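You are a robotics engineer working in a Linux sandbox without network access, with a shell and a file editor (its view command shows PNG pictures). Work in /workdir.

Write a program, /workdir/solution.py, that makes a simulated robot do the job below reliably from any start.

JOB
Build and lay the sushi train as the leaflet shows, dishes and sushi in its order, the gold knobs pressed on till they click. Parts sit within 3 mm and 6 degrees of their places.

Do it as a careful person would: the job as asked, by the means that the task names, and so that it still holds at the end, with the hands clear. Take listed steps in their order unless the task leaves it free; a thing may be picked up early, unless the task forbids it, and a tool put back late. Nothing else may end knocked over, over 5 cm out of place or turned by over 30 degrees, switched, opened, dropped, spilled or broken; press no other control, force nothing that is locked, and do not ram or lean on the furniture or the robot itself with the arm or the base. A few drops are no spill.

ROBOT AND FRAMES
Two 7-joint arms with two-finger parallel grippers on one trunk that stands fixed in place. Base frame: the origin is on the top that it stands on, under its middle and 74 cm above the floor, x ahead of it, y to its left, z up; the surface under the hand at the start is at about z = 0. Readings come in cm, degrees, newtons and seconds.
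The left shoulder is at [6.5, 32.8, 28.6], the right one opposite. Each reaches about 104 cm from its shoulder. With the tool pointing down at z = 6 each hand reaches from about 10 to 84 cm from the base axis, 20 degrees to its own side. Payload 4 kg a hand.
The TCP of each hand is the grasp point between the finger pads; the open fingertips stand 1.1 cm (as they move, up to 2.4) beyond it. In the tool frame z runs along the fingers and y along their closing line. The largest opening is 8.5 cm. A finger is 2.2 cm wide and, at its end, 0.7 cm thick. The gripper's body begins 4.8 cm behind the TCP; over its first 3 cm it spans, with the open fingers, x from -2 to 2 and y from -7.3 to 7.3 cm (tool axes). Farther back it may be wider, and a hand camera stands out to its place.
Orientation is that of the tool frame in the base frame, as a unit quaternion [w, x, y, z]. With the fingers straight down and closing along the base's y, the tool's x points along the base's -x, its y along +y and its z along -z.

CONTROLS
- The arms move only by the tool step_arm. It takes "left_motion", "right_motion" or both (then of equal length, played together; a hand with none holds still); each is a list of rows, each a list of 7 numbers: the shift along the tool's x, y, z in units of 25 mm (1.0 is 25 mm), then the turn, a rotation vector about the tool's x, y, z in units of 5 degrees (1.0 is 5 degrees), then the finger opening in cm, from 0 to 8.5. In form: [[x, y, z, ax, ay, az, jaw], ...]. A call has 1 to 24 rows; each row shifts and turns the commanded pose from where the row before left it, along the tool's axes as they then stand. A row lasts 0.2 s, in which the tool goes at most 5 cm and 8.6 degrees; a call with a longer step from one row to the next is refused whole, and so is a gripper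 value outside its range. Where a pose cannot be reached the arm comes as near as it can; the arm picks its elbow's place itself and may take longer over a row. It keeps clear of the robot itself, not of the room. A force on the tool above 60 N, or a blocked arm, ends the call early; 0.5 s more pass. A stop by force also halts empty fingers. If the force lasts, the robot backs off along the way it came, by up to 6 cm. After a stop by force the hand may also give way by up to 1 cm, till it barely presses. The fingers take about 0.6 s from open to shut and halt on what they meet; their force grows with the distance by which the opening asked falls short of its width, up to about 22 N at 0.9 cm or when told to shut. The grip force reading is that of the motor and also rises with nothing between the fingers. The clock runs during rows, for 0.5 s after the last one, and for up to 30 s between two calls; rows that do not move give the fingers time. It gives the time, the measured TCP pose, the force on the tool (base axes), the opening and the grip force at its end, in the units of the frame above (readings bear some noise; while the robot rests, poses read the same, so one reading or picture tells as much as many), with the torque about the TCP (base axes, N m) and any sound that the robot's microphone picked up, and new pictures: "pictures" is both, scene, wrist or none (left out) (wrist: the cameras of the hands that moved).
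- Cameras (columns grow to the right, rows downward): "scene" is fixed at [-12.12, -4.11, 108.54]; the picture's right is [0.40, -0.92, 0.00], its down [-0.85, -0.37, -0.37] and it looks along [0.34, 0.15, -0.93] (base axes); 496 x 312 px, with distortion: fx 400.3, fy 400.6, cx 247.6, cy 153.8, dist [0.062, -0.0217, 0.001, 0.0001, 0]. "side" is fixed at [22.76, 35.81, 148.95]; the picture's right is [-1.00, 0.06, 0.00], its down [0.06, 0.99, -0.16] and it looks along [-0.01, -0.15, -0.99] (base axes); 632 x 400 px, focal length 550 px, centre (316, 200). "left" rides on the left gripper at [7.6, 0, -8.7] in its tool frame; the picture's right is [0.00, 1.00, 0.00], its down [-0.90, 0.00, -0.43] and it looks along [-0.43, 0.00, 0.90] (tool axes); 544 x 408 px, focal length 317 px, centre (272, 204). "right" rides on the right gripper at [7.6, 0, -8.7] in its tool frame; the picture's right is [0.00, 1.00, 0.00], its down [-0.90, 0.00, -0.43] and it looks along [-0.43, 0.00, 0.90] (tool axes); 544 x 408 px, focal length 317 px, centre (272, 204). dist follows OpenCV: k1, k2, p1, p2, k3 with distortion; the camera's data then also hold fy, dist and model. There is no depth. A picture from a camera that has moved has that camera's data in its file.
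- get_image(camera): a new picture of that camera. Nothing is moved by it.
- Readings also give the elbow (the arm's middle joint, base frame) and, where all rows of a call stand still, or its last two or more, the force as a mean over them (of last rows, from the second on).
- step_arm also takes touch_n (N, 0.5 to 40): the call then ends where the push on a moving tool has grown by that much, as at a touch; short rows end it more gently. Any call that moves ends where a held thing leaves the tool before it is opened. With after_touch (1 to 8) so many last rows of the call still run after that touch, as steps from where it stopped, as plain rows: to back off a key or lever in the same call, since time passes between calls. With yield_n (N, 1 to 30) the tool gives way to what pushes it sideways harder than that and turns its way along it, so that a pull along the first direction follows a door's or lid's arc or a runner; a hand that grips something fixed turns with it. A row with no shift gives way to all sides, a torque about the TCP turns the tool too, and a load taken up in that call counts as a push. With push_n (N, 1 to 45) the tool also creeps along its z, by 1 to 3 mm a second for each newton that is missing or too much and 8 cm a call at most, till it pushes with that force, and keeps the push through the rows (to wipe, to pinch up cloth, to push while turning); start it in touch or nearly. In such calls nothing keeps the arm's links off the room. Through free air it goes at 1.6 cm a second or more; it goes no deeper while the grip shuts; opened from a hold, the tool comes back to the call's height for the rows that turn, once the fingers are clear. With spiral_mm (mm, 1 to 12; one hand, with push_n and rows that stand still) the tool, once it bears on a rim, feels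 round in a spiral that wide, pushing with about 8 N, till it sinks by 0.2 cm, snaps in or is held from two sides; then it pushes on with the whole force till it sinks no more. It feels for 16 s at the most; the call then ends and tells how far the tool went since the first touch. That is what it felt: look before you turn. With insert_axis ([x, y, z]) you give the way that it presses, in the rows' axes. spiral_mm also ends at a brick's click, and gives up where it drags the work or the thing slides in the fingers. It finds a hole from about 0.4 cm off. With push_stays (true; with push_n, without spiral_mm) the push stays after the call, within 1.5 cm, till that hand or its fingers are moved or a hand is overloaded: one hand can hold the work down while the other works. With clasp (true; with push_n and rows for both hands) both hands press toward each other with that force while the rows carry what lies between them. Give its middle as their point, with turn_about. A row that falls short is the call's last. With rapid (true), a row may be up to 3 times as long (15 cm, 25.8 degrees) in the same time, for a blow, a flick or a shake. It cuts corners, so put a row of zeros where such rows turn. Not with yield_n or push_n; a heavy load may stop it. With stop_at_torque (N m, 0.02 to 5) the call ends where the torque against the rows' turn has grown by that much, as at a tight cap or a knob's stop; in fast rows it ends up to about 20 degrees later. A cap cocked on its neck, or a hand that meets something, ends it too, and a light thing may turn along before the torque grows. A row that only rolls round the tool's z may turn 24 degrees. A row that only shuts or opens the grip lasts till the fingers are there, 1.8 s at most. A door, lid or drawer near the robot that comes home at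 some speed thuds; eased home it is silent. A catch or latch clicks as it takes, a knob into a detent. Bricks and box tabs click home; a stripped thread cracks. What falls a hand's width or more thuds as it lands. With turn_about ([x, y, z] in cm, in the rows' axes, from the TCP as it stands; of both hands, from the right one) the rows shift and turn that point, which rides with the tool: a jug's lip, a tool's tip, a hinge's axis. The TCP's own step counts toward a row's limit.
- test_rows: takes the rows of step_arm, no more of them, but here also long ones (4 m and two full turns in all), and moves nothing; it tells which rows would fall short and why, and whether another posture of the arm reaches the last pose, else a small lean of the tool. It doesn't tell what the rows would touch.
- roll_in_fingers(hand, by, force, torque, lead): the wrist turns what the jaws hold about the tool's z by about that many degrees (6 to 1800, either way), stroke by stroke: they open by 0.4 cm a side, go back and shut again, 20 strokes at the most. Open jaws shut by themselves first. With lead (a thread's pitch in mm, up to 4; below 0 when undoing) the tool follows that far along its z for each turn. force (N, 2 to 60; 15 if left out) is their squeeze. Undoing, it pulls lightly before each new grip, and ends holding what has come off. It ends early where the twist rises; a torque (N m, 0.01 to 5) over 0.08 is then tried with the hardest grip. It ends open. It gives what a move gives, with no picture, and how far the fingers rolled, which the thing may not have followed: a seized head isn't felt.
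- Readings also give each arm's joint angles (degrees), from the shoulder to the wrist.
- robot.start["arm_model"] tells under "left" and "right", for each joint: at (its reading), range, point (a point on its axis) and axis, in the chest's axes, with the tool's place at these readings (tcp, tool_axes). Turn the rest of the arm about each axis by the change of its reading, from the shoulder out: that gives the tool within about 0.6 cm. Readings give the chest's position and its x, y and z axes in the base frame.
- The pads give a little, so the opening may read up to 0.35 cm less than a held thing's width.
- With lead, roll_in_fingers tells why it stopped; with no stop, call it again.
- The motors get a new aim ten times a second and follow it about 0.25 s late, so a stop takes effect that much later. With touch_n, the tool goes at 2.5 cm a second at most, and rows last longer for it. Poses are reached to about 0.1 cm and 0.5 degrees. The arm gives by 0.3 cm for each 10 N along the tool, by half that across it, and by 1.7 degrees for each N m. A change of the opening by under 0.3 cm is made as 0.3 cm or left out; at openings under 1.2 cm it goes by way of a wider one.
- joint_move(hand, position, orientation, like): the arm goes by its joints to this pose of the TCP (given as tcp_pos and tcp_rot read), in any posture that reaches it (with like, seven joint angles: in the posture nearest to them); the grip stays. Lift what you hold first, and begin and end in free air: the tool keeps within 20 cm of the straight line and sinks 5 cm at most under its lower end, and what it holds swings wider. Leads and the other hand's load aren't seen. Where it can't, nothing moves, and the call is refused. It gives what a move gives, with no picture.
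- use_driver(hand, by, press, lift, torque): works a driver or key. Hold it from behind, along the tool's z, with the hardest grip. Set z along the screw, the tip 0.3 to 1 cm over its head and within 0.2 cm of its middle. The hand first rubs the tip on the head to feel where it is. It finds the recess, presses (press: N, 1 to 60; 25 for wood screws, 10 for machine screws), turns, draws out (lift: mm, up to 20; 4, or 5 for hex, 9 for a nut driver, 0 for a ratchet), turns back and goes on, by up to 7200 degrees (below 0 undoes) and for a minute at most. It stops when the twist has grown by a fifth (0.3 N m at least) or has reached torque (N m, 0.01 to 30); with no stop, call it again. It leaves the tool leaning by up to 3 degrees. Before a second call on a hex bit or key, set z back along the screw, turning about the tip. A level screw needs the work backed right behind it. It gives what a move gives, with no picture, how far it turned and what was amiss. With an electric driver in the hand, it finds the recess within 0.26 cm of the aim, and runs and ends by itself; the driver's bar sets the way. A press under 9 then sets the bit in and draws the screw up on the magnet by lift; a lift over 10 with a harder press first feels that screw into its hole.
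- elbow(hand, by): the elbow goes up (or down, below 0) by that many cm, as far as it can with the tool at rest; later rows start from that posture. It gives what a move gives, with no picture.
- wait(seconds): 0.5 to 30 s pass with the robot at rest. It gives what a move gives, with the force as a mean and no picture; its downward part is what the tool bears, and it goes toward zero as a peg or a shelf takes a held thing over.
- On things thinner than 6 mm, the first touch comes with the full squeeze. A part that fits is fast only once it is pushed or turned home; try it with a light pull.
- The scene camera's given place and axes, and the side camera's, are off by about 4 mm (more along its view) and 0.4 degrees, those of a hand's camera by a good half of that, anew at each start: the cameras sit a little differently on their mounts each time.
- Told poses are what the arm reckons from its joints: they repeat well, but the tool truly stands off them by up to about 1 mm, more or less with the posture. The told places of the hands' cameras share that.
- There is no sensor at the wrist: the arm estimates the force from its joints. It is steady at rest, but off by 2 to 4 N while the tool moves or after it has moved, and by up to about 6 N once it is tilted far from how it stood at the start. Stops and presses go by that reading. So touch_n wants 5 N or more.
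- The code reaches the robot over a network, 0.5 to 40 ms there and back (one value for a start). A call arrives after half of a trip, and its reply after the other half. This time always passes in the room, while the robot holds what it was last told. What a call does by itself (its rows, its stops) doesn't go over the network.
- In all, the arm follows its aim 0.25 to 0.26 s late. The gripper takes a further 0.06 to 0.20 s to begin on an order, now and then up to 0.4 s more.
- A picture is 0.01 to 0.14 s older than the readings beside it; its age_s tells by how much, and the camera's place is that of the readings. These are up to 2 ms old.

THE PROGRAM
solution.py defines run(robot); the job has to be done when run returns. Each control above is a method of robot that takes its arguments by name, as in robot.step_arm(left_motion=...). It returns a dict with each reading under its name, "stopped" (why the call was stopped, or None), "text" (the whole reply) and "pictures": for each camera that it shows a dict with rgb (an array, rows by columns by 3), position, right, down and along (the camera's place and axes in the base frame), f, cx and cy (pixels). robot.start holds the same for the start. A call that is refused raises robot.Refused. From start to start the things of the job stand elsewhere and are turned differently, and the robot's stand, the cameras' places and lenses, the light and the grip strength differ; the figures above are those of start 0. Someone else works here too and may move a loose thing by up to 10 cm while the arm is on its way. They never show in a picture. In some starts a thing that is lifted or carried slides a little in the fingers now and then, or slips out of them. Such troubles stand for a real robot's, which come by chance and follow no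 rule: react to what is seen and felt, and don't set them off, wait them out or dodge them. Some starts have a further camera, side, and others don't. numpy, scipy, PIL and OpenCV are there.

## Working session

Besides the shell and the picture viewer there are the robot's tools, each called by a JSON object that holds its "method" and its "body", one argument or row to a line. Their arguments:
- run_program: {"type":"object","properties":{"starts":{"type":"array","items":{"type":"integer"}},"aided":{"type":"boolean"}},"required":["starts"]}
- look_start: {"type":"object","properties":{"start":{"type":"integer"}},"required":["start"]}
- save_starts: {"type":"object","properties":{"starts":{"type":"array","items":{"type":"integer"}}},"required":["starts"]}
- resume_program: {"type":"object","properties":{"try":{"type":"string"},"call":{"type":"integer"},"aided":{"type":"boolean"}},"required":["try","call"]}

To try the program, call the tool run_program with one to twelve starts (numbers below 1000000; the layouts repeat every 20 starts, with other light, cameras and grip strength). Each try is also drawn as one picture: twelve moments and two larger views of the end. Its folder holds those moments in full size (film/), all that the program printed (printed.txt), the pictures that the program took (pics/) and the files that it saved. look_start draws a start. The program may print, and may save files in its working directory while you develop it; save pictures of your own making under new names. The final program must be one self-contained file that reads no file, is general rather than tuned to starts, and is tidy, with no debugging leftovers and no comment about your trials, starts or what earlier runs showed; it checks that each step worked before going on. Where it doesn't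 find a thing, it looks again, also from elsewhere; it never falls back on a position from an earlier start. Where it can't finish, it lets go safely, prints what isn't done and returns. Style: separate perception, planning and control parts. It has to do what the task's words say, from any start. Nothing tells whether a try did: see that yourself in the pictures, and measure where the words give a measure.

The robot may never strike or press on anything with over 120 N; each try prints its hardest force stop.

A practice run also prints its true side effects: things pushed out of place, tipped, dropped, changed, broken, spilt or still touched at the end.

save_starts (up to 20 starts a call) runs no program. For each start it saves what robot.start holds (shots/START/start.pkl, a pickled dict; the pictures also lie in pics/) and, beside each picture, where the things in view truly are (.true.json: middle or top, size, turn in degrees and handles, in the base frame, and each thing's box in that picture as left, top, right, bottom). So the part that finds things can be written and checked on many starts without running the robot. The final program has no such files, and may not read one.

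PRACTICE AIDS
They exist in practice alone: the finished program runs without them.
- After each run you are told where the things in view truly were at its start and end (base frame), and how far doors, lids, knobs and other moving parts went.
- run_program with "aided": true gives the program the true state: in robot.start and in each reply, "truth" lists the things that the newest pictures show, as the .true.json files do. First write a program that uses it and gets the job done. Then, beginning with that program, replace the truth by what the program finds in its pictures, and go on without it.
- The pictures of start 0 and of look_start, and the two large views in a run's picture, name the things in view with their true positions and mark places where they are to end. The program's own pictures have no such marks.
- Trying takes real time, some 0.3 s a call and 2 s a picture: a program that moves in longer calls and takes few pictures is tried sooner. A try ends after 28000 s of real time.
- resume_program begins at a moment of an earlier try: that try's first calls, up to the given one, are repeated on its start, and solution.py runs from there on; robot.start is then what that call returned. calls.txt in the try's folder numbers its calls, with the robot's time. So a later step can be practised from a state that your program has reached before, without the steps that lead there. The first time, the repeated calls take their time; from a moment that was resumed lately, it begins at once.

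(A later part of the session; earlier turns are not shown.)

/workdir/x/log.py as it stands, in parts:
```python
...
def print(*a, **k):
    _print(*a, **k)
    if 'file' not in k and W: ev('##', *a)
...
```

{"method": "run_program", "body": {
  "starts": [1009,1012,1013,1014,1015,1016,1017,1018,1019,1029,1030,1024]
}}

```text
start 1009: the program ran to its end; ended at 960 s after 487 calls; force stops 0; side effects: none; picture: runs/041_start1009/film.png
truly, at the start (base frame, cm): mini soy flask middle [17.7, 23.8, 1.8], turned 26.0 degrees; sign post middle [36.8, 45.5, 7.1], turned -90.0 degrees; red post sleeve middle [48.5, 45.0, 3.2], turned 84.0 degrees; sign post middle [36.8, 39.3, 7.1], turned -90.0 degrees; red post sleeve middle [33.8, 38.6, 3.2], turned -63.0 degrees; slip-on sushi sign middle [44.3, 38.5, 4.0], turned -90.0 degrees; red footed dish middle [38.4, -14.3, 2.4], turned 30.0 degrees; egg nigiri middle [33.7, -26.9, 2.5], turned -25.0 degrees; blue footed dish middle [21.6, -16.5, 2.4], turned -4.0 degrees; carrot nigiri middle [46.2, -9.2, 2.5], turned 95.0 degrees; white footed dish middle [32.8, -9.5, 2.4], turned -90.0 degrees; seaweed roll middle [44.3, -24.8, 2.5], turned 79.0 degrees; green footed dish middle [18.1, -9.6, 1.7], turned -93.0 degrees; beetroot nigiri middle [46.0, 4.9, 2.5], turned -35.0 degrees; black footed dish middle [26.6, -16.1, 2.4], turned -90.0 degrees; cucumber nigiri middle [36.0, -21.7, 2.5], turned 99.0 degrees
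truly, at the end (base frame, cm): mini soy flask middle [33.7, 11.1, 7.5], turned -3.0 degrees; sign post middle [33.8, 18.8, 11.1], turned -105.0 degrees; red post sleeve middle [33.8, 3.2, 9.0], turned -12.0 degrees; sign post middle [33.8, 3.2, 11.1], turned 158.0 degrees; red post sleeve middle [33.8, 18.8, 9.0], turned -79.0 degrees; slip-on sushi sign middle [33.8, 11.0, 12.8], turned -90.0 degrees; red footed dish middle [33.7, 23.8, 6.9], turned 30.0 degrees; egg nigiri middle [33.8, 23.7, 7.8], turned 90.0 degrees; blue footed dish middle [28.6, 17.0, 6.9], turned 102.0 degrees; carrot nigiri middle [28.5, 16.9, 7.8], turned -90.0 degrees; white footed dish middle [28.5, 11.0, 6.9], turned 30.0 degrees; seaweed roll middle [28.7, 11.0, 7.8], turned 154.0 degrees; green footed dish middle [28.6, 5.0, 6.9], turned -72.0 degrees; beetroot nigiri middle [28.6, 5.0, 7.8], turned 90.0 degrees; black footed dish middle [33.8, -1.7, 6.9], turned -150.0 degrees; cucumber nigiri middle [33.8, -1.7, 7.8], turned -90.0 degrees
left knob: the left knob is not where it was seen
roll sushi: the roll sushi has slid in the fingers
the sushi train is built and laid

start 1012: the program ran to its end; ended at 1039 s after 518 calls; force stops 0; side effects: none; picture: runs/041_start1012/film.png
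truly, at the start (base frame, cm): mini soy flask middle [24.9, 34.8, 3.5], turned -134.0 degrees; sign post middle [36.8, 30.5, 7.1], turned -90.0 degrees; red post sleeve middle [37.2, 36.1, 1.5], turned -179.0 degrees; sign post middle [36.8, 24.3, 7.1], turned -90.0 degrees; red post sleeve middle [33.8, 28.7, 3.2], turned -8.0 degrees; slip-on sushi sign middle [51.9, 25.0, 1.7], turned 34.0 degrees; red footed dish middle [44.5, -36.5, 2.4], turned -151.0 degrees; egg nigiri middle [28.1, -45.5, 0.6], turned 0.0 degrees; blue footed dish middle [20.0, -21.7, 2.4], turned -157.0 degrees; carrot nigiri middle [42.2, -21.9, 2.5], turned 167.0 degrees; white footed dish middle [32.8, -24.5, 2.4], turned -90.0 degrees; seaweed roll middle [46.5, -44.0, 0.8], turned 156.0 degrees; green footed dish middle [20.0, -38.5, 2.4], turned 50.0 degrees; beetroot nigiri middle [45.7, -6.0, 2.5], turned -53.0 degrees; black footed dish middle [19.9, -30.5, 2.4], turned 108.0 degrees; cucumber nigiri middle [44.0, -30.8, 2.5], turned 53.0 degrees
truly, at the end (base frame, cm): mini soy flask middle [33.8, -4.0, 7.5], turned -134.0 degrees; sign post middle [33.8, 3.8, 11.1], turned -165.0 degrees; red post sleeve middle [33.8, -11.8, 9.0], turned 122.0 degrees; sign post middle [33.8, -11.8, 11.1], turned -110.0 degrees; red post sleeve middle [33.8, 3.8, 9.0], turned -29.0 degrees; slip-on sushi sign middle [33.8, -4.0, 12.8], turned -90.0 degrees; red footed dish middle [33.7, 8.7, 6.9], turned 149.0 degrees; egg nigiri middle [33.8, 8.7, 7.8], turned 90.0 degrees; blue footed dish middle [28.6, 2.0, 6.9], turned 69.0 degrees; carrot nigiri middle [28.5, 2.1, 7.8], turned -90.0 degrees; white footed dish middle [28.6, -3.9, 6.9], turned -31.0 degrees; seaweed roll middle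 [28.6, -4.0, 7.8], turned -129.0 degrees; green footed dish middle [28.6, -10.0, 6.9], turned -130.0 degrees; beetroot nigiri middle [28.6, -9.9, 7.8], turned 91.0 degrees; black footed dish middle [33.8, -16.7, 6.9], turned 93.0 degrees; cucumber nigiri middle [33.8, -16.7, 7.8], turned -90.0 degrees
cucumber sushi: the cucumber sushi has slipped out of the fingers
the sushi train is built and laid

start 1013: the program ran to its end; ended at 1098 s after 538 calls; force stops 0; side effects: none; picture: runs/041_start1013/film.png
truly, at the start (base frame, cm): mini soy flask middle [14.1, 17.2, 0.9], turned -132.0 degrees; sign post middle [36.8, 30.5, 7.1], turned -90.0 degrees; red post sleeve middle [44.2, 36.2, 1.5], turned 144.0 degrees; sign post middle [36.8, 24.3, 7.1], turned -90.0 degrees; red post sleeve middle [38.1, 37.1, 0.9], turned -1.0 degrees; slip-on sushi sign middle [50.2, 23.6, 1.8], turned 28.0 degrees; red footed dish middle [42.9, -30.1, 2.4], turned 160.0 degrees; egg nigiri middle [31.6, -30.2, 2.5], turned -95.0 degrees; blue footed dish middle [22.4, 3.7, 2.4], turned 99.0 degrees; carrot nigiri middle [47.8, -20.2, 2.5], turned -93.0 degrees; white footed dish middle [29.4, -23.7, 2.4], turned 47.0 degrees; seaweed roll middle [37.3, -31.4, 2.5], turned 30.0 degrees; green footed dish middle [19.5, -26.9, 2.4], turned 107.0 degrees; beetroot nigiri middle [45.2, -14.7, 2.5], turned 24.0 degrees; black footed dish middle [16.7, -5.6, 0.7], turned 104.0 degrees; cucumber nigiri middle [45.8, -42.5, 2.5], turned -10.0 degrees
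truly, at the end (base frame, cm): mini soy flask middle [33.7, -4.0, 7.5], turned 46.0 degrees; sign post middle [33.8, -11.8, 11.1], turned 166.0 degrees; red post sleeve middle [33.7, -11.8, 9.0], turned 127.0 degrees; sign post middle [33.8, 3.8, 11.1], turned -105.0 degrees; red post sleeve middle [33.8, 3.8, 9.0], turned -102.0 degrees; slip-on sushi sign middle [33.7, -4.0, 12.8], turned 90.0 degrees; red footed dish middle [33.8, 8.7, 6.9], turned 145.0 degrees; egg nigiri middle [33.8, 8.7, 7.8], turned 90.0 degrees; blue footed dish middle [28.7, 2.0, 6.9], turned 99.0 degrees; carrot nigiri middle [28.6, 2.0, 7.8], turned -91.0 degrees; white footed dish middle [28.6, -3.9, 6.9], turned 91.0 degrees; seaweed roll middle [28.6, -4.0, 7.8], turned 120.0 degrees; green footed dish middle [28.6, -10.0, 6.9], turned -28.0 degrees; beetroot nigiri middle [28.5, -10.0, 7.8], turned 90.0 degrees; black footed dish middle [33.6, -16.7, 6.9], turned 59.0 degrees; cucumber nigiri middle [33.8, -16.7, 7.8], turned 90.0 degrees
left sleeve: the left sleeve is not where it was seen
the sushi train is built and laid

start 1014: the program ran to its end; ended at 1045 s after 518 calls; force stops 0; side effects: none; picture: runs/041_start1014/film.png
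truly, at the start (base frame, cm): mini soy flask middle [14.8, -4.4, 3.5], turned 99.0 degrees; sign post middle [31.8, 30.5, 7.1], turned -90.0 degrees; red post sleeve middle [42.6, 25.7, 3.2], turned 110.0 degrees; sign post middle [31.8, 24.3, 7.1], turned -90.0 degrees; red post sleeve middle [36.2, 21.3, 3.2], turned -17.0 degrees; slip-on sushi sign middle [39.3, 23.5, 4.0], turned -90.0 degrees; red footed dish middle [26.7, -38.0, 2.4], turned 81.0 degrees; egg nigiri middle [36.6, -41.8, 2.5], turned 12.0 degrees; blue footed dish middle [13.1, -19.0, 1.7], turned 78.0 degrees; carrot nigiri middle [35.4, -27.0, 2.5], turned -75.0 degrees; white footed dish middle [27.8, -24.5, 2.4], turned -90.0 degrees; seaweed roll middle [43.6, -28.7, 2.5], turned 113.0 degrees; green footed dish middle [15.9, -35.5, 2.4], turned -81.0 degrees; beetroot nigiri middle [40.9, -22.0, 2.5], turned 58.0 degrees; black footed dish middle [12.6, -10.0, 1.1], turned 163.0 degrees; cucumber nigiri middle [43.4, -34.9, 2.5], turned 161.0 degrees
truly, at the end (base frame, cm): mini soy flask middle [28.7, -4.0, 7.5], turned 129.0 degrees; sign post middle [28.8, -11.8, 11.1], turned 165.0 degrees; red post sleeve middle [28.8, -11.8, 9.0], turned 18.0 degrees; sign post middle [28.8, 3.8, 11.1], turned -106.0 degrees; red post sleeve middle [28.8, 3.8, 9.0], turned -76.0 degrees; slip-on sushi sign middle [28.8, -4.0, 12.8], turned -90.0 degrees; red footed dish middle [28.8, 8.8, 6.9], turned 142.0 degrees; egg nigiri middle [28.8, 8.7, 7.8], turned 90.0 degrees; blue footed dish middle [23.5, 2.0, 6.9], turned -108.0 degrees; carrot nigiri middle [23.7, 2.0, 7.8], turned 89.0 degrees; white footed dish middle [23.6, -4.0, 6.9], turned -119.0 degrees; seaweed roll middle [23.7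, -3.9, 7.8], turned -111.0 degrees; green footed dish middle [23.6, -10.0, 6.9], turned 83.0 degrees; beetroot nigiri middle [23.6, -10.0, 7.8], turned 89.0 degrees; black footed dish middle [28.8, -16.7, 6.9], turned 123.0 degrees; cucumber nigiri middle [28.9, -16.6, 7.8], turned -90.0 degrees
blue dish: the blue dish has slipped out of the fingers
the sushi train is built and laid

start 1015: the program ran to its end; ended at 911 s after 462 calls; force stops 0; side effects: none; picture: runs/041_start1015/film.png
truly, at the start (base frame, cm): mini soy flask middle [20.5, 6.7, 3.5], turned 30.0 degrees; sign post middle [36.8, 30.5, 7.1], turned -90.0 degrees; red post sleeve middle [29.0, 25.6, 3.2], turned -142.0 degrees; sign post middle [36.8, 24.3, 7.1], turned -90.0 degrees; red post sleeve middle [38.1, 34.0, 3.2], turned -116.0 degrees; slip-on sushi sign middle [47.5, 29.7, 4.0], turned -84.0 degrees; red footed dish middle [34.0, -44.3, 1.1], turned -160.0 degrees; egg nigiri middle [48.0, -36.1, 2.5], turned -110.0 degrees; blue footed dish middle [20.1, -7.8, 2.4], turned -55.0 degrees; carrot nigiri middle [47.7, 1.3, 2.5], turned 13.0 degrees; white footed dish middle [32.8, -24.5, 2.4], turned -90.0 degrees; seaweed roll middle [48.0, -41.5, 2.5], turned 87.0 degrees; green footed dish middle [27.2, -41.1, 2.4], turned -102.0 degrees; beetroot nigiri middle [43.9, -13.3, 2.5], turned 126.0 degrees; black footed dish middle [21.6, -28.9, 2.4], turned 115.0 degrees; cucumber nigiri middle [36.6, -38.9, 2.5], turned 156.0 degrees
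truly, at the end (base frame, cm): mini soy flask middle [33.7, -4.0, 7.5], turned 16.0 degrees; sign post middle [33.8, -11.8, 11.1], turned -133.0 degrees; red post sleeve middle [33.8, -11.8, 9.0], turned 126.0 degrees; sign post middle [33.8, 3.8, 11.1], turned -151.0 degrees; red post sleeve middle [33.8, 3.8, 9.0], turned -111.0 degrees; slip-on sushi sign middle [33.8, -4.0, 12.8], turned -90.0 degrees; red footed dish middle [33.8, 8.7, 6.9], turned -174.0 degrees; egg nigiri middle [33.7, 8.7, 7.8], turned -90.0 degrees; blue footed dish middle [28.6, 2.1, 6.9], turned 50.0 degrees; carrot nigiri middle [28.6, 2.0, 7.8], turned -90.0 degrees; white footed dish middle [28.5, -4.0, 6.9], turned 30.0 degrees; seaweed roll middle [28.6, -4.1, 7.8], turned 87.0 degrees; green footed dish middle [28.6, -10.0, 6.9], turned 48.0 degrees; beetroot nigiri middle [28.5, -10.0, 7.8], turned -90.0 degrees; black footed dish middle [33.8, -16.8, 6.9], turned 86.0 degrees; cucumber nigiri middle [33.8, -16.6, 7.8], turned 90.0 degrees
the sushi train is built and laid

start 1016: the program ran to its end; ended at 901 s after 441 calls; force stops 0; side effects: none; picture: runs/041_start1016/film.png
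truly, at the start (base frame, cm): mini soy flask middle [20.5, 19.2, 3.5], turned 11.0 degrees; sign post middle [36.8, 30.5, 7.1], turned -90.0 degrees; red post sleeve middle [30.6, 34.1, 3.2], turned -93.0 degrees; sign post middle [36.8, 24.3, 7.1], turned -90.0 degrees; red post sleeve middle [36.0, 33.8, 3.2], turned -158.0 degrees; slip-on sushi sign middle [44.8, 28.4, 4.0], turned 71.0 degrees; red footed dish middle [48.7, -36.3, 2.4], turned 149.0 degrees; egg nigiri middle [39.9, -32.9, 2.5], turned 98.0 degrees; blue footed dish middle [19.4, -5.2, 2.4], turned 17.0 degrees; carrot nigiri middle [42.3, -23.0, 2.5], turned 100.0 degrees; white footed dish middle [32.8, -24.5, 2.4], turned -90.0 degrees; seaweed roll middle [40.8, -39.3, 2.5], turned -143.0 degrees; green footed dish middle [26.4, -33.3, 2.4], turned 105.0 degrees; beetroot nigiri middle [48.5, -26.6, 2.5], turned 43.0 degrees; black footed dish middle [16.3, -12.1, 0.7], turned 122.0 degrees; cucumber nigiri middle [38.1, -44.9, 0.8], turned -52.0 degrees
truly, at the end (base frame, cm): mini soy flask middle [33.8, -3.9, 7.5], turned -4.0 degrees; sign post middle [33.8, 3.8, 11.1], turned -168.0 degrees; red post sleeve middle [33.8, 3.8, 9.0], turned 85.0 degrees; sign post middle [33.8, -11.8, 11.1], turned -90.0 degrees; red post sleeve middle [33.8, -11.8, 9.0], turned 158.0 degrees; slip-on sushi sign middle [33.8, -3.9, 12.8], turned 90.0 degrees; red footed dish middle [33.8, 8.7, 6.9], turned 74.0 degrees; egg nigiri middle [33.8, 8.8, 7.8], turned -90.0 degrees; blue footed dish middle [28.6, 2.0, 6.9], turned -163.0 degrees; carrot nigiri middle [28.6, 2.1, 7.8], turned -90.0 degrees; white footed dish middle [28.6, -4.0, 6.9], turned -30.0 degrees; seaweed roll middle [28.5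, -4.0, 7.8], turned -129.0 degrees; green footed dish middle [28.6, -10.0, 6.9], turned -90.0 degrees; beetroot nigiri middle [28.6, -10.0, 7.8], turned 91.0 degrees; black footed dish middle [33.8, -16.6, 6.9], turned 62.0 degrees; cucumber nigiri middle [33.8, -16.7, 7.8], turned -90.0 degrees
the sushi train is built and laid

start 1017: the program ran to its end; ended at 1595 s after 832 calls; force stops 0; side effects: none; picture: runs/041_start1017/film.png
truly, at the start (base frame, cm): mini soy flask middle [11.9, 20.0, 1.8], turned 149.0 degrees; sign post middle [31.8, 35.5, 7.1], turned -90.0 degrees; red post sleeve middle [25.5, 38.9, 3.2], turned 29.0 degrees; sign post middle [31.8, 29.3, 7.1], turned -90.0 degrees; red post sleeve middle [28.8, 42.8, 0.9], turned -166.0 degrees; slip-on sushi sign middle [25.1, 32.6, 4.0], turned -180.0 degrees; red footed dish middle [39.8, -33.8, 2.4], turned -18.0 degrees; egg nigiri middle [26.8, -39.2, 0.6], turned 1.0 degrees; blue footed dish middle [15.0, -35.5, 2.4], turned 142.0 degrees; carrot nigiri middle [42.4, 3.9, 2.5], turned -82.0 degrees; white footed dish middle [41.6, -20.2, 2.4], turned 51.0 degrees; seaweed roll middle [45.9, -26.7, 0.9], turned -90.0 degrees; green footed dish middle [19.2, -28.2, 2.4], turned 154.0 degrees; beetroot nigiri middle [38.8, -4.5, 2.5], turned 172.0 degrees; black footed dish middle [13.1, -14.9, 1.7], turned -58.0 degrees; cucumber nigiri middle [41.2, -39.5, 0.8], turned 156.0 degrees
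truly, at the end (base frame, cm): mini soy flask middle [28.8, 1.0, 7.5], turned 89.0 degrees; sign post middle [28.8, 8.8, 11.1], turned 164.0 degrees; red post sleeve middle [28.8, 8.8, 9.0], turned -124.0 degrees; sign post middle [28.8, -6.8, 11.1], turned -104.0 degrees; red post sleeve middle [28.8, -6.8, 9.0], turned 155.0 degrees; slip-on sushi sign middle [28.8, 1.0, 12.8], turned 90.0 degrees; red footed dish middle [28.8, 13.8, 6.9], turned 132.0 degrees; egg nigiri middle [28.8, 13.6, 7.8], turned 90.0 degrees; blue footed dish middle [23.7, 7.0, 6.9], turned -8.0 degrees; carrot nigiri middle [23.7, 7.1, 7.8], turned -90.0 degrees; white footed dish middle [23.6, 1.1, 6.9], turned 171.0 degrees; seaweed roll middle [39.9, -25.7, 2.5], turned -147.0 degrees; green footed dish middle [23.6, -5.1, 6.9], turned 19.0 degrees; beetroot nigiri middle [38.8, -4.5, 2.5], turned 172.0 degrees; black footed dish middle [28.9, -11.8, 6.9], turned -48.0 degrees; cucumber nigiri middle [41.2, -39.5, 0.8], turned 156.0 degrees
right sleeve: the right sleeve has slid in the fingers
carrot sushi: the carrot sushi has slid in the fingers
roll sushi: the fingers missed the roll sushi
roll sushi: the fingers missed the roll sushi
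roll sushi: the fingers missed the roll sushi
roll sushi: the fingers missed the roll sushi
roll sushi: the fingers missed the roll sushi
roll sushi: the fingers missed the roll sushi
roll sushi: the fingers missed the roll sushi
roll sushi: the fingers missed the roll sushi
roll sushi: the fingers missed the roll sushi
giving up: Setback('the roll sushi could not be put in its place')
not done: roll sushi, beetroot sushi, cucumber sushi

start 1018: the program ran to its end; ended at 1086 s after 550 calls; force stops 0; side effects: none; picture: runs/041_start1018/film.png
truly, at the start (base frame, cm): mini soy flask middle [22.3, 38.8, 1.0], turned 10.0 degrees; sign post middle [36.8, 30.5, 7.1], turned -90.0 degrees; red post sleeve middle [33.3, 28.1, 3.2], turned 116.0 degrees; sign post middle [36.8, 24.3, 7.1], turned -90.0 degrees; red post sleeve middle [39.0, 38.5, 0.9], turned 161.0 degrees; slip-on sushi sign middle [44.8, 26.4, 4.0], turned 77.0 degrees; red footed dish middle [45.0, -30.7, 2.4], turned -5.0 degrees; egg nigiri middle [43.2, -44.1, 0.6], turned 0.0 degrees; blue footed dish middle [16.5, -30.9, 0.7], turned -63.0 degrees; carrot nigiri middle [40.6, -24.0, 2.5], turned -109.0 degrees; white footed dish middle [32.8, -24.5, 2.4], turned -90.0 degrees; seaweed roll middle [35.7, -30.3, 2.5], turned -129.0 degrees; green footed dish middle [21.9, -44.3, 1.1], turned 23.0 degrees; beetroot nigiri middle [45.4, -11.3, 2.5], turned -62.0 degrees; black footed dish middle [18.1, -18.6, 1.7], turned 93.0 degrees; cucumber nigiri middle [38.6, -38.4, 2.5], turned -130.0 degrees
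truly, at the end (base frame, cm): mini soy flask middle [33.7, -4.1, 7.5], turned -73.0 degrees; sign post middle [33.8, 3.8, 11.1], turned -89.0 degrees; red post sleeve middle [33.8, -11.8, 9.0], turned 72.0 degrees; sign post middle [33.8, -11.8, 11.1], turned -167.0 degrees; red post sleeve middle [33.8, 3.8, 9.0], turned 105.0 degrees; slip-on sushi sign middle [33.8, -4.0, 12.8], turned -90.0 degrees; red footed dish middle [33.8, 8.7, 6.9], turned -63.0 degrees; egg nigiri middle [33.8, 8.7, 7.8], turned 90.0 degrees; blue footed dish middle [28.5, 1.9, 6.9], turned 147.0 degrees; carrot nigiri middle [28.5, 1.9, 7.8], turned -89.0 degrees; white footed dish middle [28.7, -4.0, 6.9], turned -30.0 degrees; seaweed roll middle [28.5, -4.1, 7.8], turned -112.0 degrees; green footed dish middle [28.7, -10.0, 6.9], turned -86.0 degrees; beetroot nigiri middle [28.6, -9.9, 7.8], turned 90.0 degrees; black footed dish middle [33.9, -16.7, 6.9], turned 103.0 degrees; cucumber nigiri middle [33.9, -16.7, 7.8], turned 90.0 degrees
the sushi train is built and laid

start 1019: the program ran to its end; ended at 927 s after 469 calls; force stops 0; side effects: none; picture: runs/041_start1019/film.png
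truly, at the start (base frame, cm): mini soy flask middle [19.1, -17.1, 3.5], turned -178.0 degrees; sign post middle [36.8, 30.5, 7.1], turned -90.0 degrees; red post sleeve middle [36.6, 27.4, 3.2], turned 46.0 degrees; sign post middle [36.8, 24.3, 7.1], turned -90.0 degrees; red post sleeve middle [41.1, 34.2, 3.2], turned -64.0 degrees; slip-on sushi sign middle [48.2, 24.2, 4.0], turned 38.0 degrees; red footed dish middle [42.8, -44.0, 1.5], turned -30.0 degrees; egg nigiri middle [50.1, -31.5, 0.8], turned -144.0 degrees; blue footed dish middle [19.0, -8.5, 2.4], turned 127.0 degrees; carrot nigiri middle [45.4, -7.1, 2.5], turned -58.0 degrees; white footed dish middle [32.5, -22.7, 2.4], turned -4.0 degrees; seaweed roll middle [43.8, -31.4, 2.5], turned 95.0 degrees; green footed dish middle [19.1, -28.0, 2.4], turned 31.0 degrees; beetroot nigiri middle [46.4, -20.1, 2.5], turned 62.0 degrees; black footed dish middle [23.6, -34.5, 2.4], turned 180.0 degrees; cucumber nigiri middle [29.1, -42.0, 2.5], turned -134.0 degrees
truly, at the end (base frame, cm): mini soy flask middle [33.7, -4.1, 7.5], turned -178.0 degrees; sign post middle [33.8, 3.8, 11.1], turned -102.0 degrees; red post sleeve middle [33.8, 3.8, 9.0], turned -20.0 degrees; sign post middle [33.8, -11.8, 11.1], turned -90.0 degrees; red post sleeve middle [33.8, -11.8, 9.0], turned -77.0 degrees; slip-on sushi sign middle [33.8, -4.0, 12.8], turned -90.0 degrees; red footed dish middle [33.8, 8.8, 6.9], turned -22.0 degrees; egg nigiri middle [33.8, 8.7, 7.8], turned 90.0 degrees; blue footed dish middle [28.5, 2.1, 6.9], turned -83.0 degrees; carrot nigiri middle [28.6, 2.1, 7.8], turned 90.0 degrees; white footed dish middle [28.6, -4.0, 6.9], turned 71.0 degrees; seaweed roll middle [28.7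, -4.1, 7.8], turned -117.0 degrees; green footed dish middle [28.6, -10.0, 6.9], turned -104.0 degrees; beetroot nigiri middle [28.7, -10.0, 7.8], turned 90.0 degrees; black footed dish middle [33.8, -16.8, 6.9], turned 135.0 degrees; cucumber nigiri middle [33.9, -16.6, 7.8], turned -90.0 degrees
the sushi train is built and laid

start 1029: the program ran to its end; ended at 1004 s after 523 calls; force stops 0; side effects: none; picture: runs/041_start1029/film.png
truly, at the start (base frame, cm): mini soy flask middle [17.7, 23.8, 1.8], turned 26.0 degrees; sign post middle [36.8, 45.5, 7.1], turned -90.0 degrees; red post sleeve middle [48.5, 45.0, 3.2], turned 84.0 degrees; sign post middle [36.8, 39.3, 7.1], turned -90.0 degrees; red post sleeve middle [33.8, 38.6, 3.2], turned -63.0 degrees; slip-on sushi sign middle [44.3, 38.5, 4.0], turned -90.0 degrees; red footed dish middle [38.4, -14.3, 2.4], turned 30.0 degrees; egg nigiri middle [33.7, -26.9, 2.5], turned -25.0 degrees; blue footed dish middle [21.6, -16.5, 2.4], turned -4.0 degrees; carrot nigiri middle [46.2, -9.2, 2.5], turned 95.0 degrees; white footed dish middle [32.8, -9.5, 2.4], turned -90.0 degrees; seaweed roll middle [44.3, -24.8, 2.5], turned 79.0 degrees; green footed dish middle [18.1, -9.6, 1.7], turned -93.0 degrees; beetroot nigiri middle [46.0, 4.9, 2.5], turned -35.0 degrees; black footed dish middle [26.6, -16.1, 2.4], turned -90.0 degrees; cucumber nigiri middle [36.0, -21.7, 2.5], turned 99.0 degrees
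truly, at the end (base frame, cm): mini soy flask middle [33.7, 11.1, 7.5], turned -4.0 degrees; sign post middle [33.8, 3.2, 11.1], turned -110.0 degrees; red post sleeve middle [33.8, 18.8, 9.0], turned 127.0 degrees; sign post middle [33.8, 18.8, 11.1], turned -95.0 degrees; red post sleeve middle [33.8, 3.2, 9.0], turned -118.0 degrees; slip-on sushi sign middle [33.8, 11.0, 12.8], turned -90.0 degrees; red footed dish middle [33.8, 23.8, 6.9], turned 32.0 degrees; egg nigiri middle [33.8, 23.7, 7.8], turned 90.0 degrees; blue footed dish middle [28.6, 17.1, 6.9], turned 117.0 degrees; carrot nigiri middle [28.5, 17.0, 7.8], turned 90.0 degrees; white footed dish middle [28.6, 11.1, 6.9], turned 30.0 degrees; seaweed roll middle [28.6, 11.0, 7.8], turned 157.0 degrees; green footed dish middle [28.5, 5.1, 6.9], turned -42.0 degrees; beetroot nigiri middle [28.6, 5.0, 7.8], turned 89.0 degrees; black footed dish middle [33.9, -1.8, 6.9], turned -150.0 degrees; cucumber nigiri middle [33.7, -1.7, 7.8], turned -90.0 degrees
sign: the sign has slid in the fingers
roll sushi: the roll sushi has slipped out of the fingers
beetroot sushi: the beetroot sushi has slid in the fingers
the sushi train is built and laid

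start 1030: the program ran to its end; ended at 1066 s after 513 calls; force stops 0; side effects: none; picture: runs/041_start1030/film.png
truly, at the start (base frame, cm): mini soy flask middle [25.2, 36.5, 1.8], turned -20.0 degrees; sign post middle [36.8, 30.5, 7.1], turned -90.0 degrees; red post sleeve middle [35.4, 34.9, 3.2], turned -25.0 degrees; sign post middle [36.8, 24.3, 7.1], turned -90.0 degrees; red post sleeve middle [49.9, 24.5, 1.5], turned 44.0 degrees; slip-on sushi sign middle [42.3, 36.4, 3.8], turned 72.0 degrees; red footed dish middle [49.5, -29.8, 1.7], turned 105.0 degrees; egg nigiri middle [39.1, -44.3, 0.8], turned 81.0 degrees; blue footed dish middle [20.5, -37.3, 2.4], turned 53.0 degrees; carrot nigiri middle [46.7, -2.6, 2.5], turned -24.0 degrees; white footed dish middle [45.9, -7.9, 2.4], turned 102.0 degrees; seaweed roll middle [38.5, -35.3, 2.5], turned -105.0 degrees; green footed dish middle [19.4, -18.9, 2.4], turned 1.0 degrees; beetroot nigiri middle [47.4, -23.1, 2.5], turned 30.0 degrees; black footed dish middle [17.5, -27.1, 1.1], turned -65.0 degrees; cucumber nigiri middle [41.8, -33.2, 2.5], turned 76.0 degrees
truly, at the end (base frame, cm): mini soy flask middle [33.8, -4.0, 7.5], turned -36.0 degrees; sign post middle [33.8, -11.8, 11.1], turned -137.0 degrees; red post sleeve middle [33.8, 3.8, 9.0], turned -58.0 degrees; sign post middle [33.8, 3.8, 11.1], turned -87.0 degrees; red post sleeve middle [33.8, -11.8, 9.0], turned 15.0 degrees; slip-on sushi sign middle [33.8, -4.0, 12.8], turned 90.0 degrees; red footed dish middle [33.8, 8.7, 6.9], turned 47.0 degrees; egg nigiri middle [33.8, 8.7, 7.8], turned -90.0 degrees; blue footed dish middle [28.6, 2.0, 6.9], turned -157.0 degrees; carrot nigiri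 middle [28.5, 2.0, 7.8], turned -90.0 degrees; white footed dish middle [28.6, -4.0, 6.9], turned 117.0 degrees; seaweed roll middle [28.5, -4.0, 7.8], turned -1.0 degrees; green footed dish middle [28.7, -10.0, 6.9], turned 105.0 degrees; beetroot nigiri middle [28.6, -10.0, 7.8], turned 90.0 degrees; black footed dish middle [33.9, -16.8, 6.9], turned -94.0 degrees; cucumber nigiri middle [33.8, -16.7, 7.8], turned -90.0 degrees
the sushi train is built and laid

start 1024: the program ran to its end; ended at 1071 s after 534 calls; force stops 0; side effects: none; picture: runs/041_start1024/film.png
truly, at the start (base frame, cm): mini soy flask middle [20.5, 41.1, 3.5], turned -100.0 degrees; sign post middle [31.8, 45.5, 7.1], turned -90.0 degrees; red post sleeve middle [32.8, 34.6, 3.2], turned -75.0 degrees; sign post middle [31.8, 39.3, 7.1], turned -90.0 degrees; red post sleeve middle [30.6, 42.8, 3.2], turned -168.0 degrees; slip-on sushi sign middle [32.3, 53.2, 0.8], turned 177.0 degrees; red footed dish middle [32.6, -16.7, 2.4], turned -78.0 degrees; egg nigiri middle [27.7, -26.5, 2.5], turned 49.0 degrees; blue footed dish middle [12.5, -5.2, 1.1], turned 48.0 degrees; carrot nigiri middle [40.7, -4.7, 2.5], turned 25.0 degrees; white footed dish middle [27.8, -9.5, 2.4], turned -90.0 degrees; seaweed roll middle [42.3, -24.5, 2.5], turned -24.0 degrees; green footed dish middle [12.5, -24.8, 1.1], turned -1.0 degrees; beetroot nigiri middle [39.2, 5.5, 2.5], turned -14.0 degrees; black footed dish middle [21.8, -9.3, 2.4], turned -96.0 degrees; cucumber nigiri middle [38.2, -14.1, 2.5], turned 130.0 degrees
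truly, at the end (base frame, cm): mini soy flask middle [28.8, 11.1, 7.5], turned 155.0 degrees; sign post middle [28.8, 18.8, 11.1], turned 163.0 degrees; red post sleeve middle [28.7, 3.2, 9.0], turned -125.0 degrees; red post sleeve middle [28.7, 18.8, 9.0], turned -4.0 degrees; slip-on sushi sign middle [28.8, 11.0, 12.8], turned -90.0 degrees; red footed dish middle [28.7, 23.7, 6.9], turned 42.0 degrees; egg nigiri middle [28.8, 23.8, 7.8], turned 90.0 degrees; blue footed dish middle [23.6, 17.0, 6.9], turned -150.0 degrees; carrot nigiri middle [23.6, 17.0, 7.8], turned 89.0 degrees; white footed dish middle [23.6, 11.1, 6.9], turned 30.0 degrees; seaweed roll middle [23.5, 11.0, 7.8], turned 110.0 degrees; green footed dish middle [23.6, 5.0, 6.9], turned 137.0 degrees; beetroot nigiri middle [23.5, 5.0, 7.8], turned 90.0 degrees; black footed dish middle [28.8, -1.7, 6.9], turned -156.0 degrees; cucumber nigiri middle [28.8, -1.7, 7.8], turned -90.0 degrees; gold post knob middle [28.8, 18.8, 16.4], turned -121.0 degrees
the sushi train is built and laid
```

```bash
cd /workdir; for d in runs/03[3568]_start*; do grep -A1 "   soft" $d/events.txt | grep -v "^--" | awk '{printf "%s %s %s; ",$2,$3,$4}' | sed 's/\([0-9]\.[0-9][0-9]\)[0-9]*/\1/g'; grep "sign" -A1 $d/events.txt | grep "got 0.4" | head -1 | awk '{printf " | full %s\n",$4}'; done | sort -t'|' -k2.7 -n | cut -c1-150; python3 - <<'E'
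import glob,os
F=sorted(glob.glob('/workdir/runs/041_start1017/pics/*.png')); print([os.path.basename(f)[:-4] for f in F[-52:]])
E
cat x/rollloop.py
```

```text
soft 1.68 1.67; got 1.67 1.0;  | full 18.3
soft 1.65 1.68; got 1.68 1.5;  | full 19.3
soft 1.65 1.68; got 1.64 1.3;  | full 20.5
soft 1.65 1.68; got 1.68 1.4;  | full 20.8
soft 1.64 1.68; got 1.64 1.2; soft 1.6 1.64; got 1.6 1.4;  | full 20.9
soft 1.6 1.64; got 1.64 2.0;  | full 21.3
 | full 21.6
soft 1.68 1.68; got 1.68 1.2;  | full 22.6
soft 1.68 1.68; got 1.68 0.7;  | full 23.2
soft 1.64 1.64; got 1.64 1.1;  | full 23.4
soft 1.83 1.8; ## roll sushi:; soft 1.63 1.64; got 1.64 1.1; soft 1.6 1.6; got 1.6 1.6;  | full 23.4
soft 1.63 1.66; got 1.66 1.6;  | full 24.1
soft 1.64 1.64; got 1.64 1.2;  | full 25.3
soft 1.65 1.64; got 1.64 1.5;  | full 25.4
soft 1.65 1.64; got 1.68 1.7;  | full 26.2
soft 1.65 1.64; got 1.64 1.6;  | full 26.3
soft 1.65 1.65; got 1.65 1.3;  | full 26.4
soft 1.65 1.65; got 1.65 1.3;  | full 26.7
soft 1.63 1.66; got 1.66 1.6;  | full 26.8
soft 1.63 1.63; got 1.63 1.3;  | full 27.1
soft 1.64 1.64; got 1.64 1.4;  | full 27.1
soft 1.64 1.64; got 1.64 1.6;  | full 27.4
soft 1.64 1.64; got 1.64 1.8;  | full 27.4
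soft 1.67 1.64; got 1.64 1.1;  | full 27.7
soft 1.63 1.64; got 1.64 1.5; soft 1.59 1.6; got 1.6 2.2;  | full 28.3
soft 1.64 1.65; got 1.65 1.5;  | full 29.1
soft 1.65 1.63; got 1.63 1.3;  | full 30.0
soft 1.65 1.64; got 1.64 1.4;  | full 30.1
soft 1.64 1.64; got 1.64 1.7;  | full 30.2
soft 1.64 1.64; got 1.64 1.6;  | full 31.1
soft 1.65 1.63; got 1.63 1.6;  | full 32.3
soft 1.6 1.6; got 1.6 1.5;  | full 33.1
soft 1.65 1.65; got 1.65 2.1;  | full 33.1
soft 1.65 1.63; got 1.63 1.9;  | full 33.6
soft 1.61 1.64; got 1.64 1.8;  | full 34.9
soft 1.63 1.66; got 1.66 1.8;  | full 35.4
soft 1.61 1.61; got 1.61 2.0;  | full 35.6
soft 1.63 1.65; got 1.65 1.5;  | full 35.6
soft 1.65 1.63; got 1.63 1.4;  | full 36.1
soft 1.64 1.65; got 1.65 2.2;  | full 36.3
soft 1.65 1.64; got 1.64 1.6; soft 1.67 1.68; got 1.68 1.0;  | full 36.4
soft 1.6 1.6; got 1.6 1.7; soft 1.65 1.63; got 1.63 1.5;  | full 37.2
soft 1.6 1.64; got 1.64 1.8;  | full 37.6
soft 1.63 1.61; got 1.65 1.8; soft 1.67 1.65; got 1.65 0.8;  | full 40.0
soft 1.61 1.65; got 1.65 1.9;  | full 41.0
soft 1.6 1.64; got 1.64 1.6;  | full 41.2
['493_right', '496_right', '498_right', '501_right', '505_right', '511_right', '520_right', '522_right', '525_right', '529_right', '535_right', '540_right', '544_right', '546_right', '550_right', '565_right', '577_right', '579_right', '586_right', '602_right', '616_right', '618_right', '622_right', '637_right', '649_right', '651_right', '655_right', '670_right', '681_right', '684_right', '688_right', '703_right', '714_right', '716_right', '722_right', '737_right', '750_right', '752_right', '758_right', '773_right', '785_right', '787_right', '791_right', '807_right', '818_right', '820_right', '826_right', '842_right', '855_right', '857_right', '863_right', '871_right']
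def run(robot):
    s = robot.start
    h = min(('left', 'right'), key=lambda h: s.get(h + '_grip_width', 9)); T = [s['clock']]
    def J(j, n=1, rz=0, **k):
        r = robot.step_arm(**{h + '_motion': [[0] * 5 + [rz, j]] * n}, **k); dt = r['clock'] - T[0]; T[0] = r['clock']
        return dt, r[h + '_grip_width'], r[h + '_gripper_force'], bool(r['stopped'])
    for p, d, n, steps in PRE:
        out = []
        for k in range(n):
            J(3.3); r = J(p, 2); a = r
            for _ in range(steps): ask = a[1] - d; a = J(ask, 2)
            b = J(ask)
            out.append(f"{r[1]}{'*' * (r[2] > .3)}>{a[1]}/{a[2]},{b[2]}" + '!' * (a[3] or b[3]) + 'L' * (a[0] > 1.65))
            if b[2] < .4 and b[1] < 1.6: print(*out); return
        print(p, d, ' '.join(out))
    J(3.3)
```

```bash
cd /workdir && ls && wc -l src/*.py
```

```text
ba.py
belt.pkl
beltE.pkl
build.sh
carry.pkl
col2.pkl
cutlog.py
data.py
dev.py
ed.py
events.txt
fake.py
fing.py
gmm.py
gt.py
knobs.pkl
lg.py
log.pkl
mock.py
mont.py
old
pics
runs
shots
solution.py
src
start0
t1.py
t10.py
t11.py
t12.py
t13.py
t14.py
t15.py
t16.py
t17.py
t18.py
t19.py
t2.py
t20.py
t21.py
t22.py
t23.py
t24.py
t25.py
t26.py
t27.py
t28.py
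t29.py
t3.py
t30.py
t31.py
t32.py
t33.py
t34.py
t35.py
t36.py
t37.py
t38.py
t39.py
t4.py
t40.py
t41.py
t42.py
t43.py
t44.py
t45.py
t46.py
t47.py
t48.py
t49.py
t5.py
t50.py
t51.py
t52.py
t53.py
t54.py
t55.py
t56.py
t57.py
t58.py
t59.py
t6.py
t60.py
t61.py
t62.py
t63.py
t64.py
t65.py
t7.py
t8.py
t9.py
v
x
    25 src/00_head.py
   147 src/10_geometry.py
   139 src/20_robot_model.py
    36 src/30_site_model.py
   177 src/35_part_model.py
   276 src/40_views.py
   123 src/45_paints.py
   279 src/50_finding.py
    71 src/52_contours.py
   143 src/55_eyes.py
   423 src/60_planning.py
   100 src/70_control.py
   431 src/75_skills.py
    98 src/80_job.py
  2468 total
```

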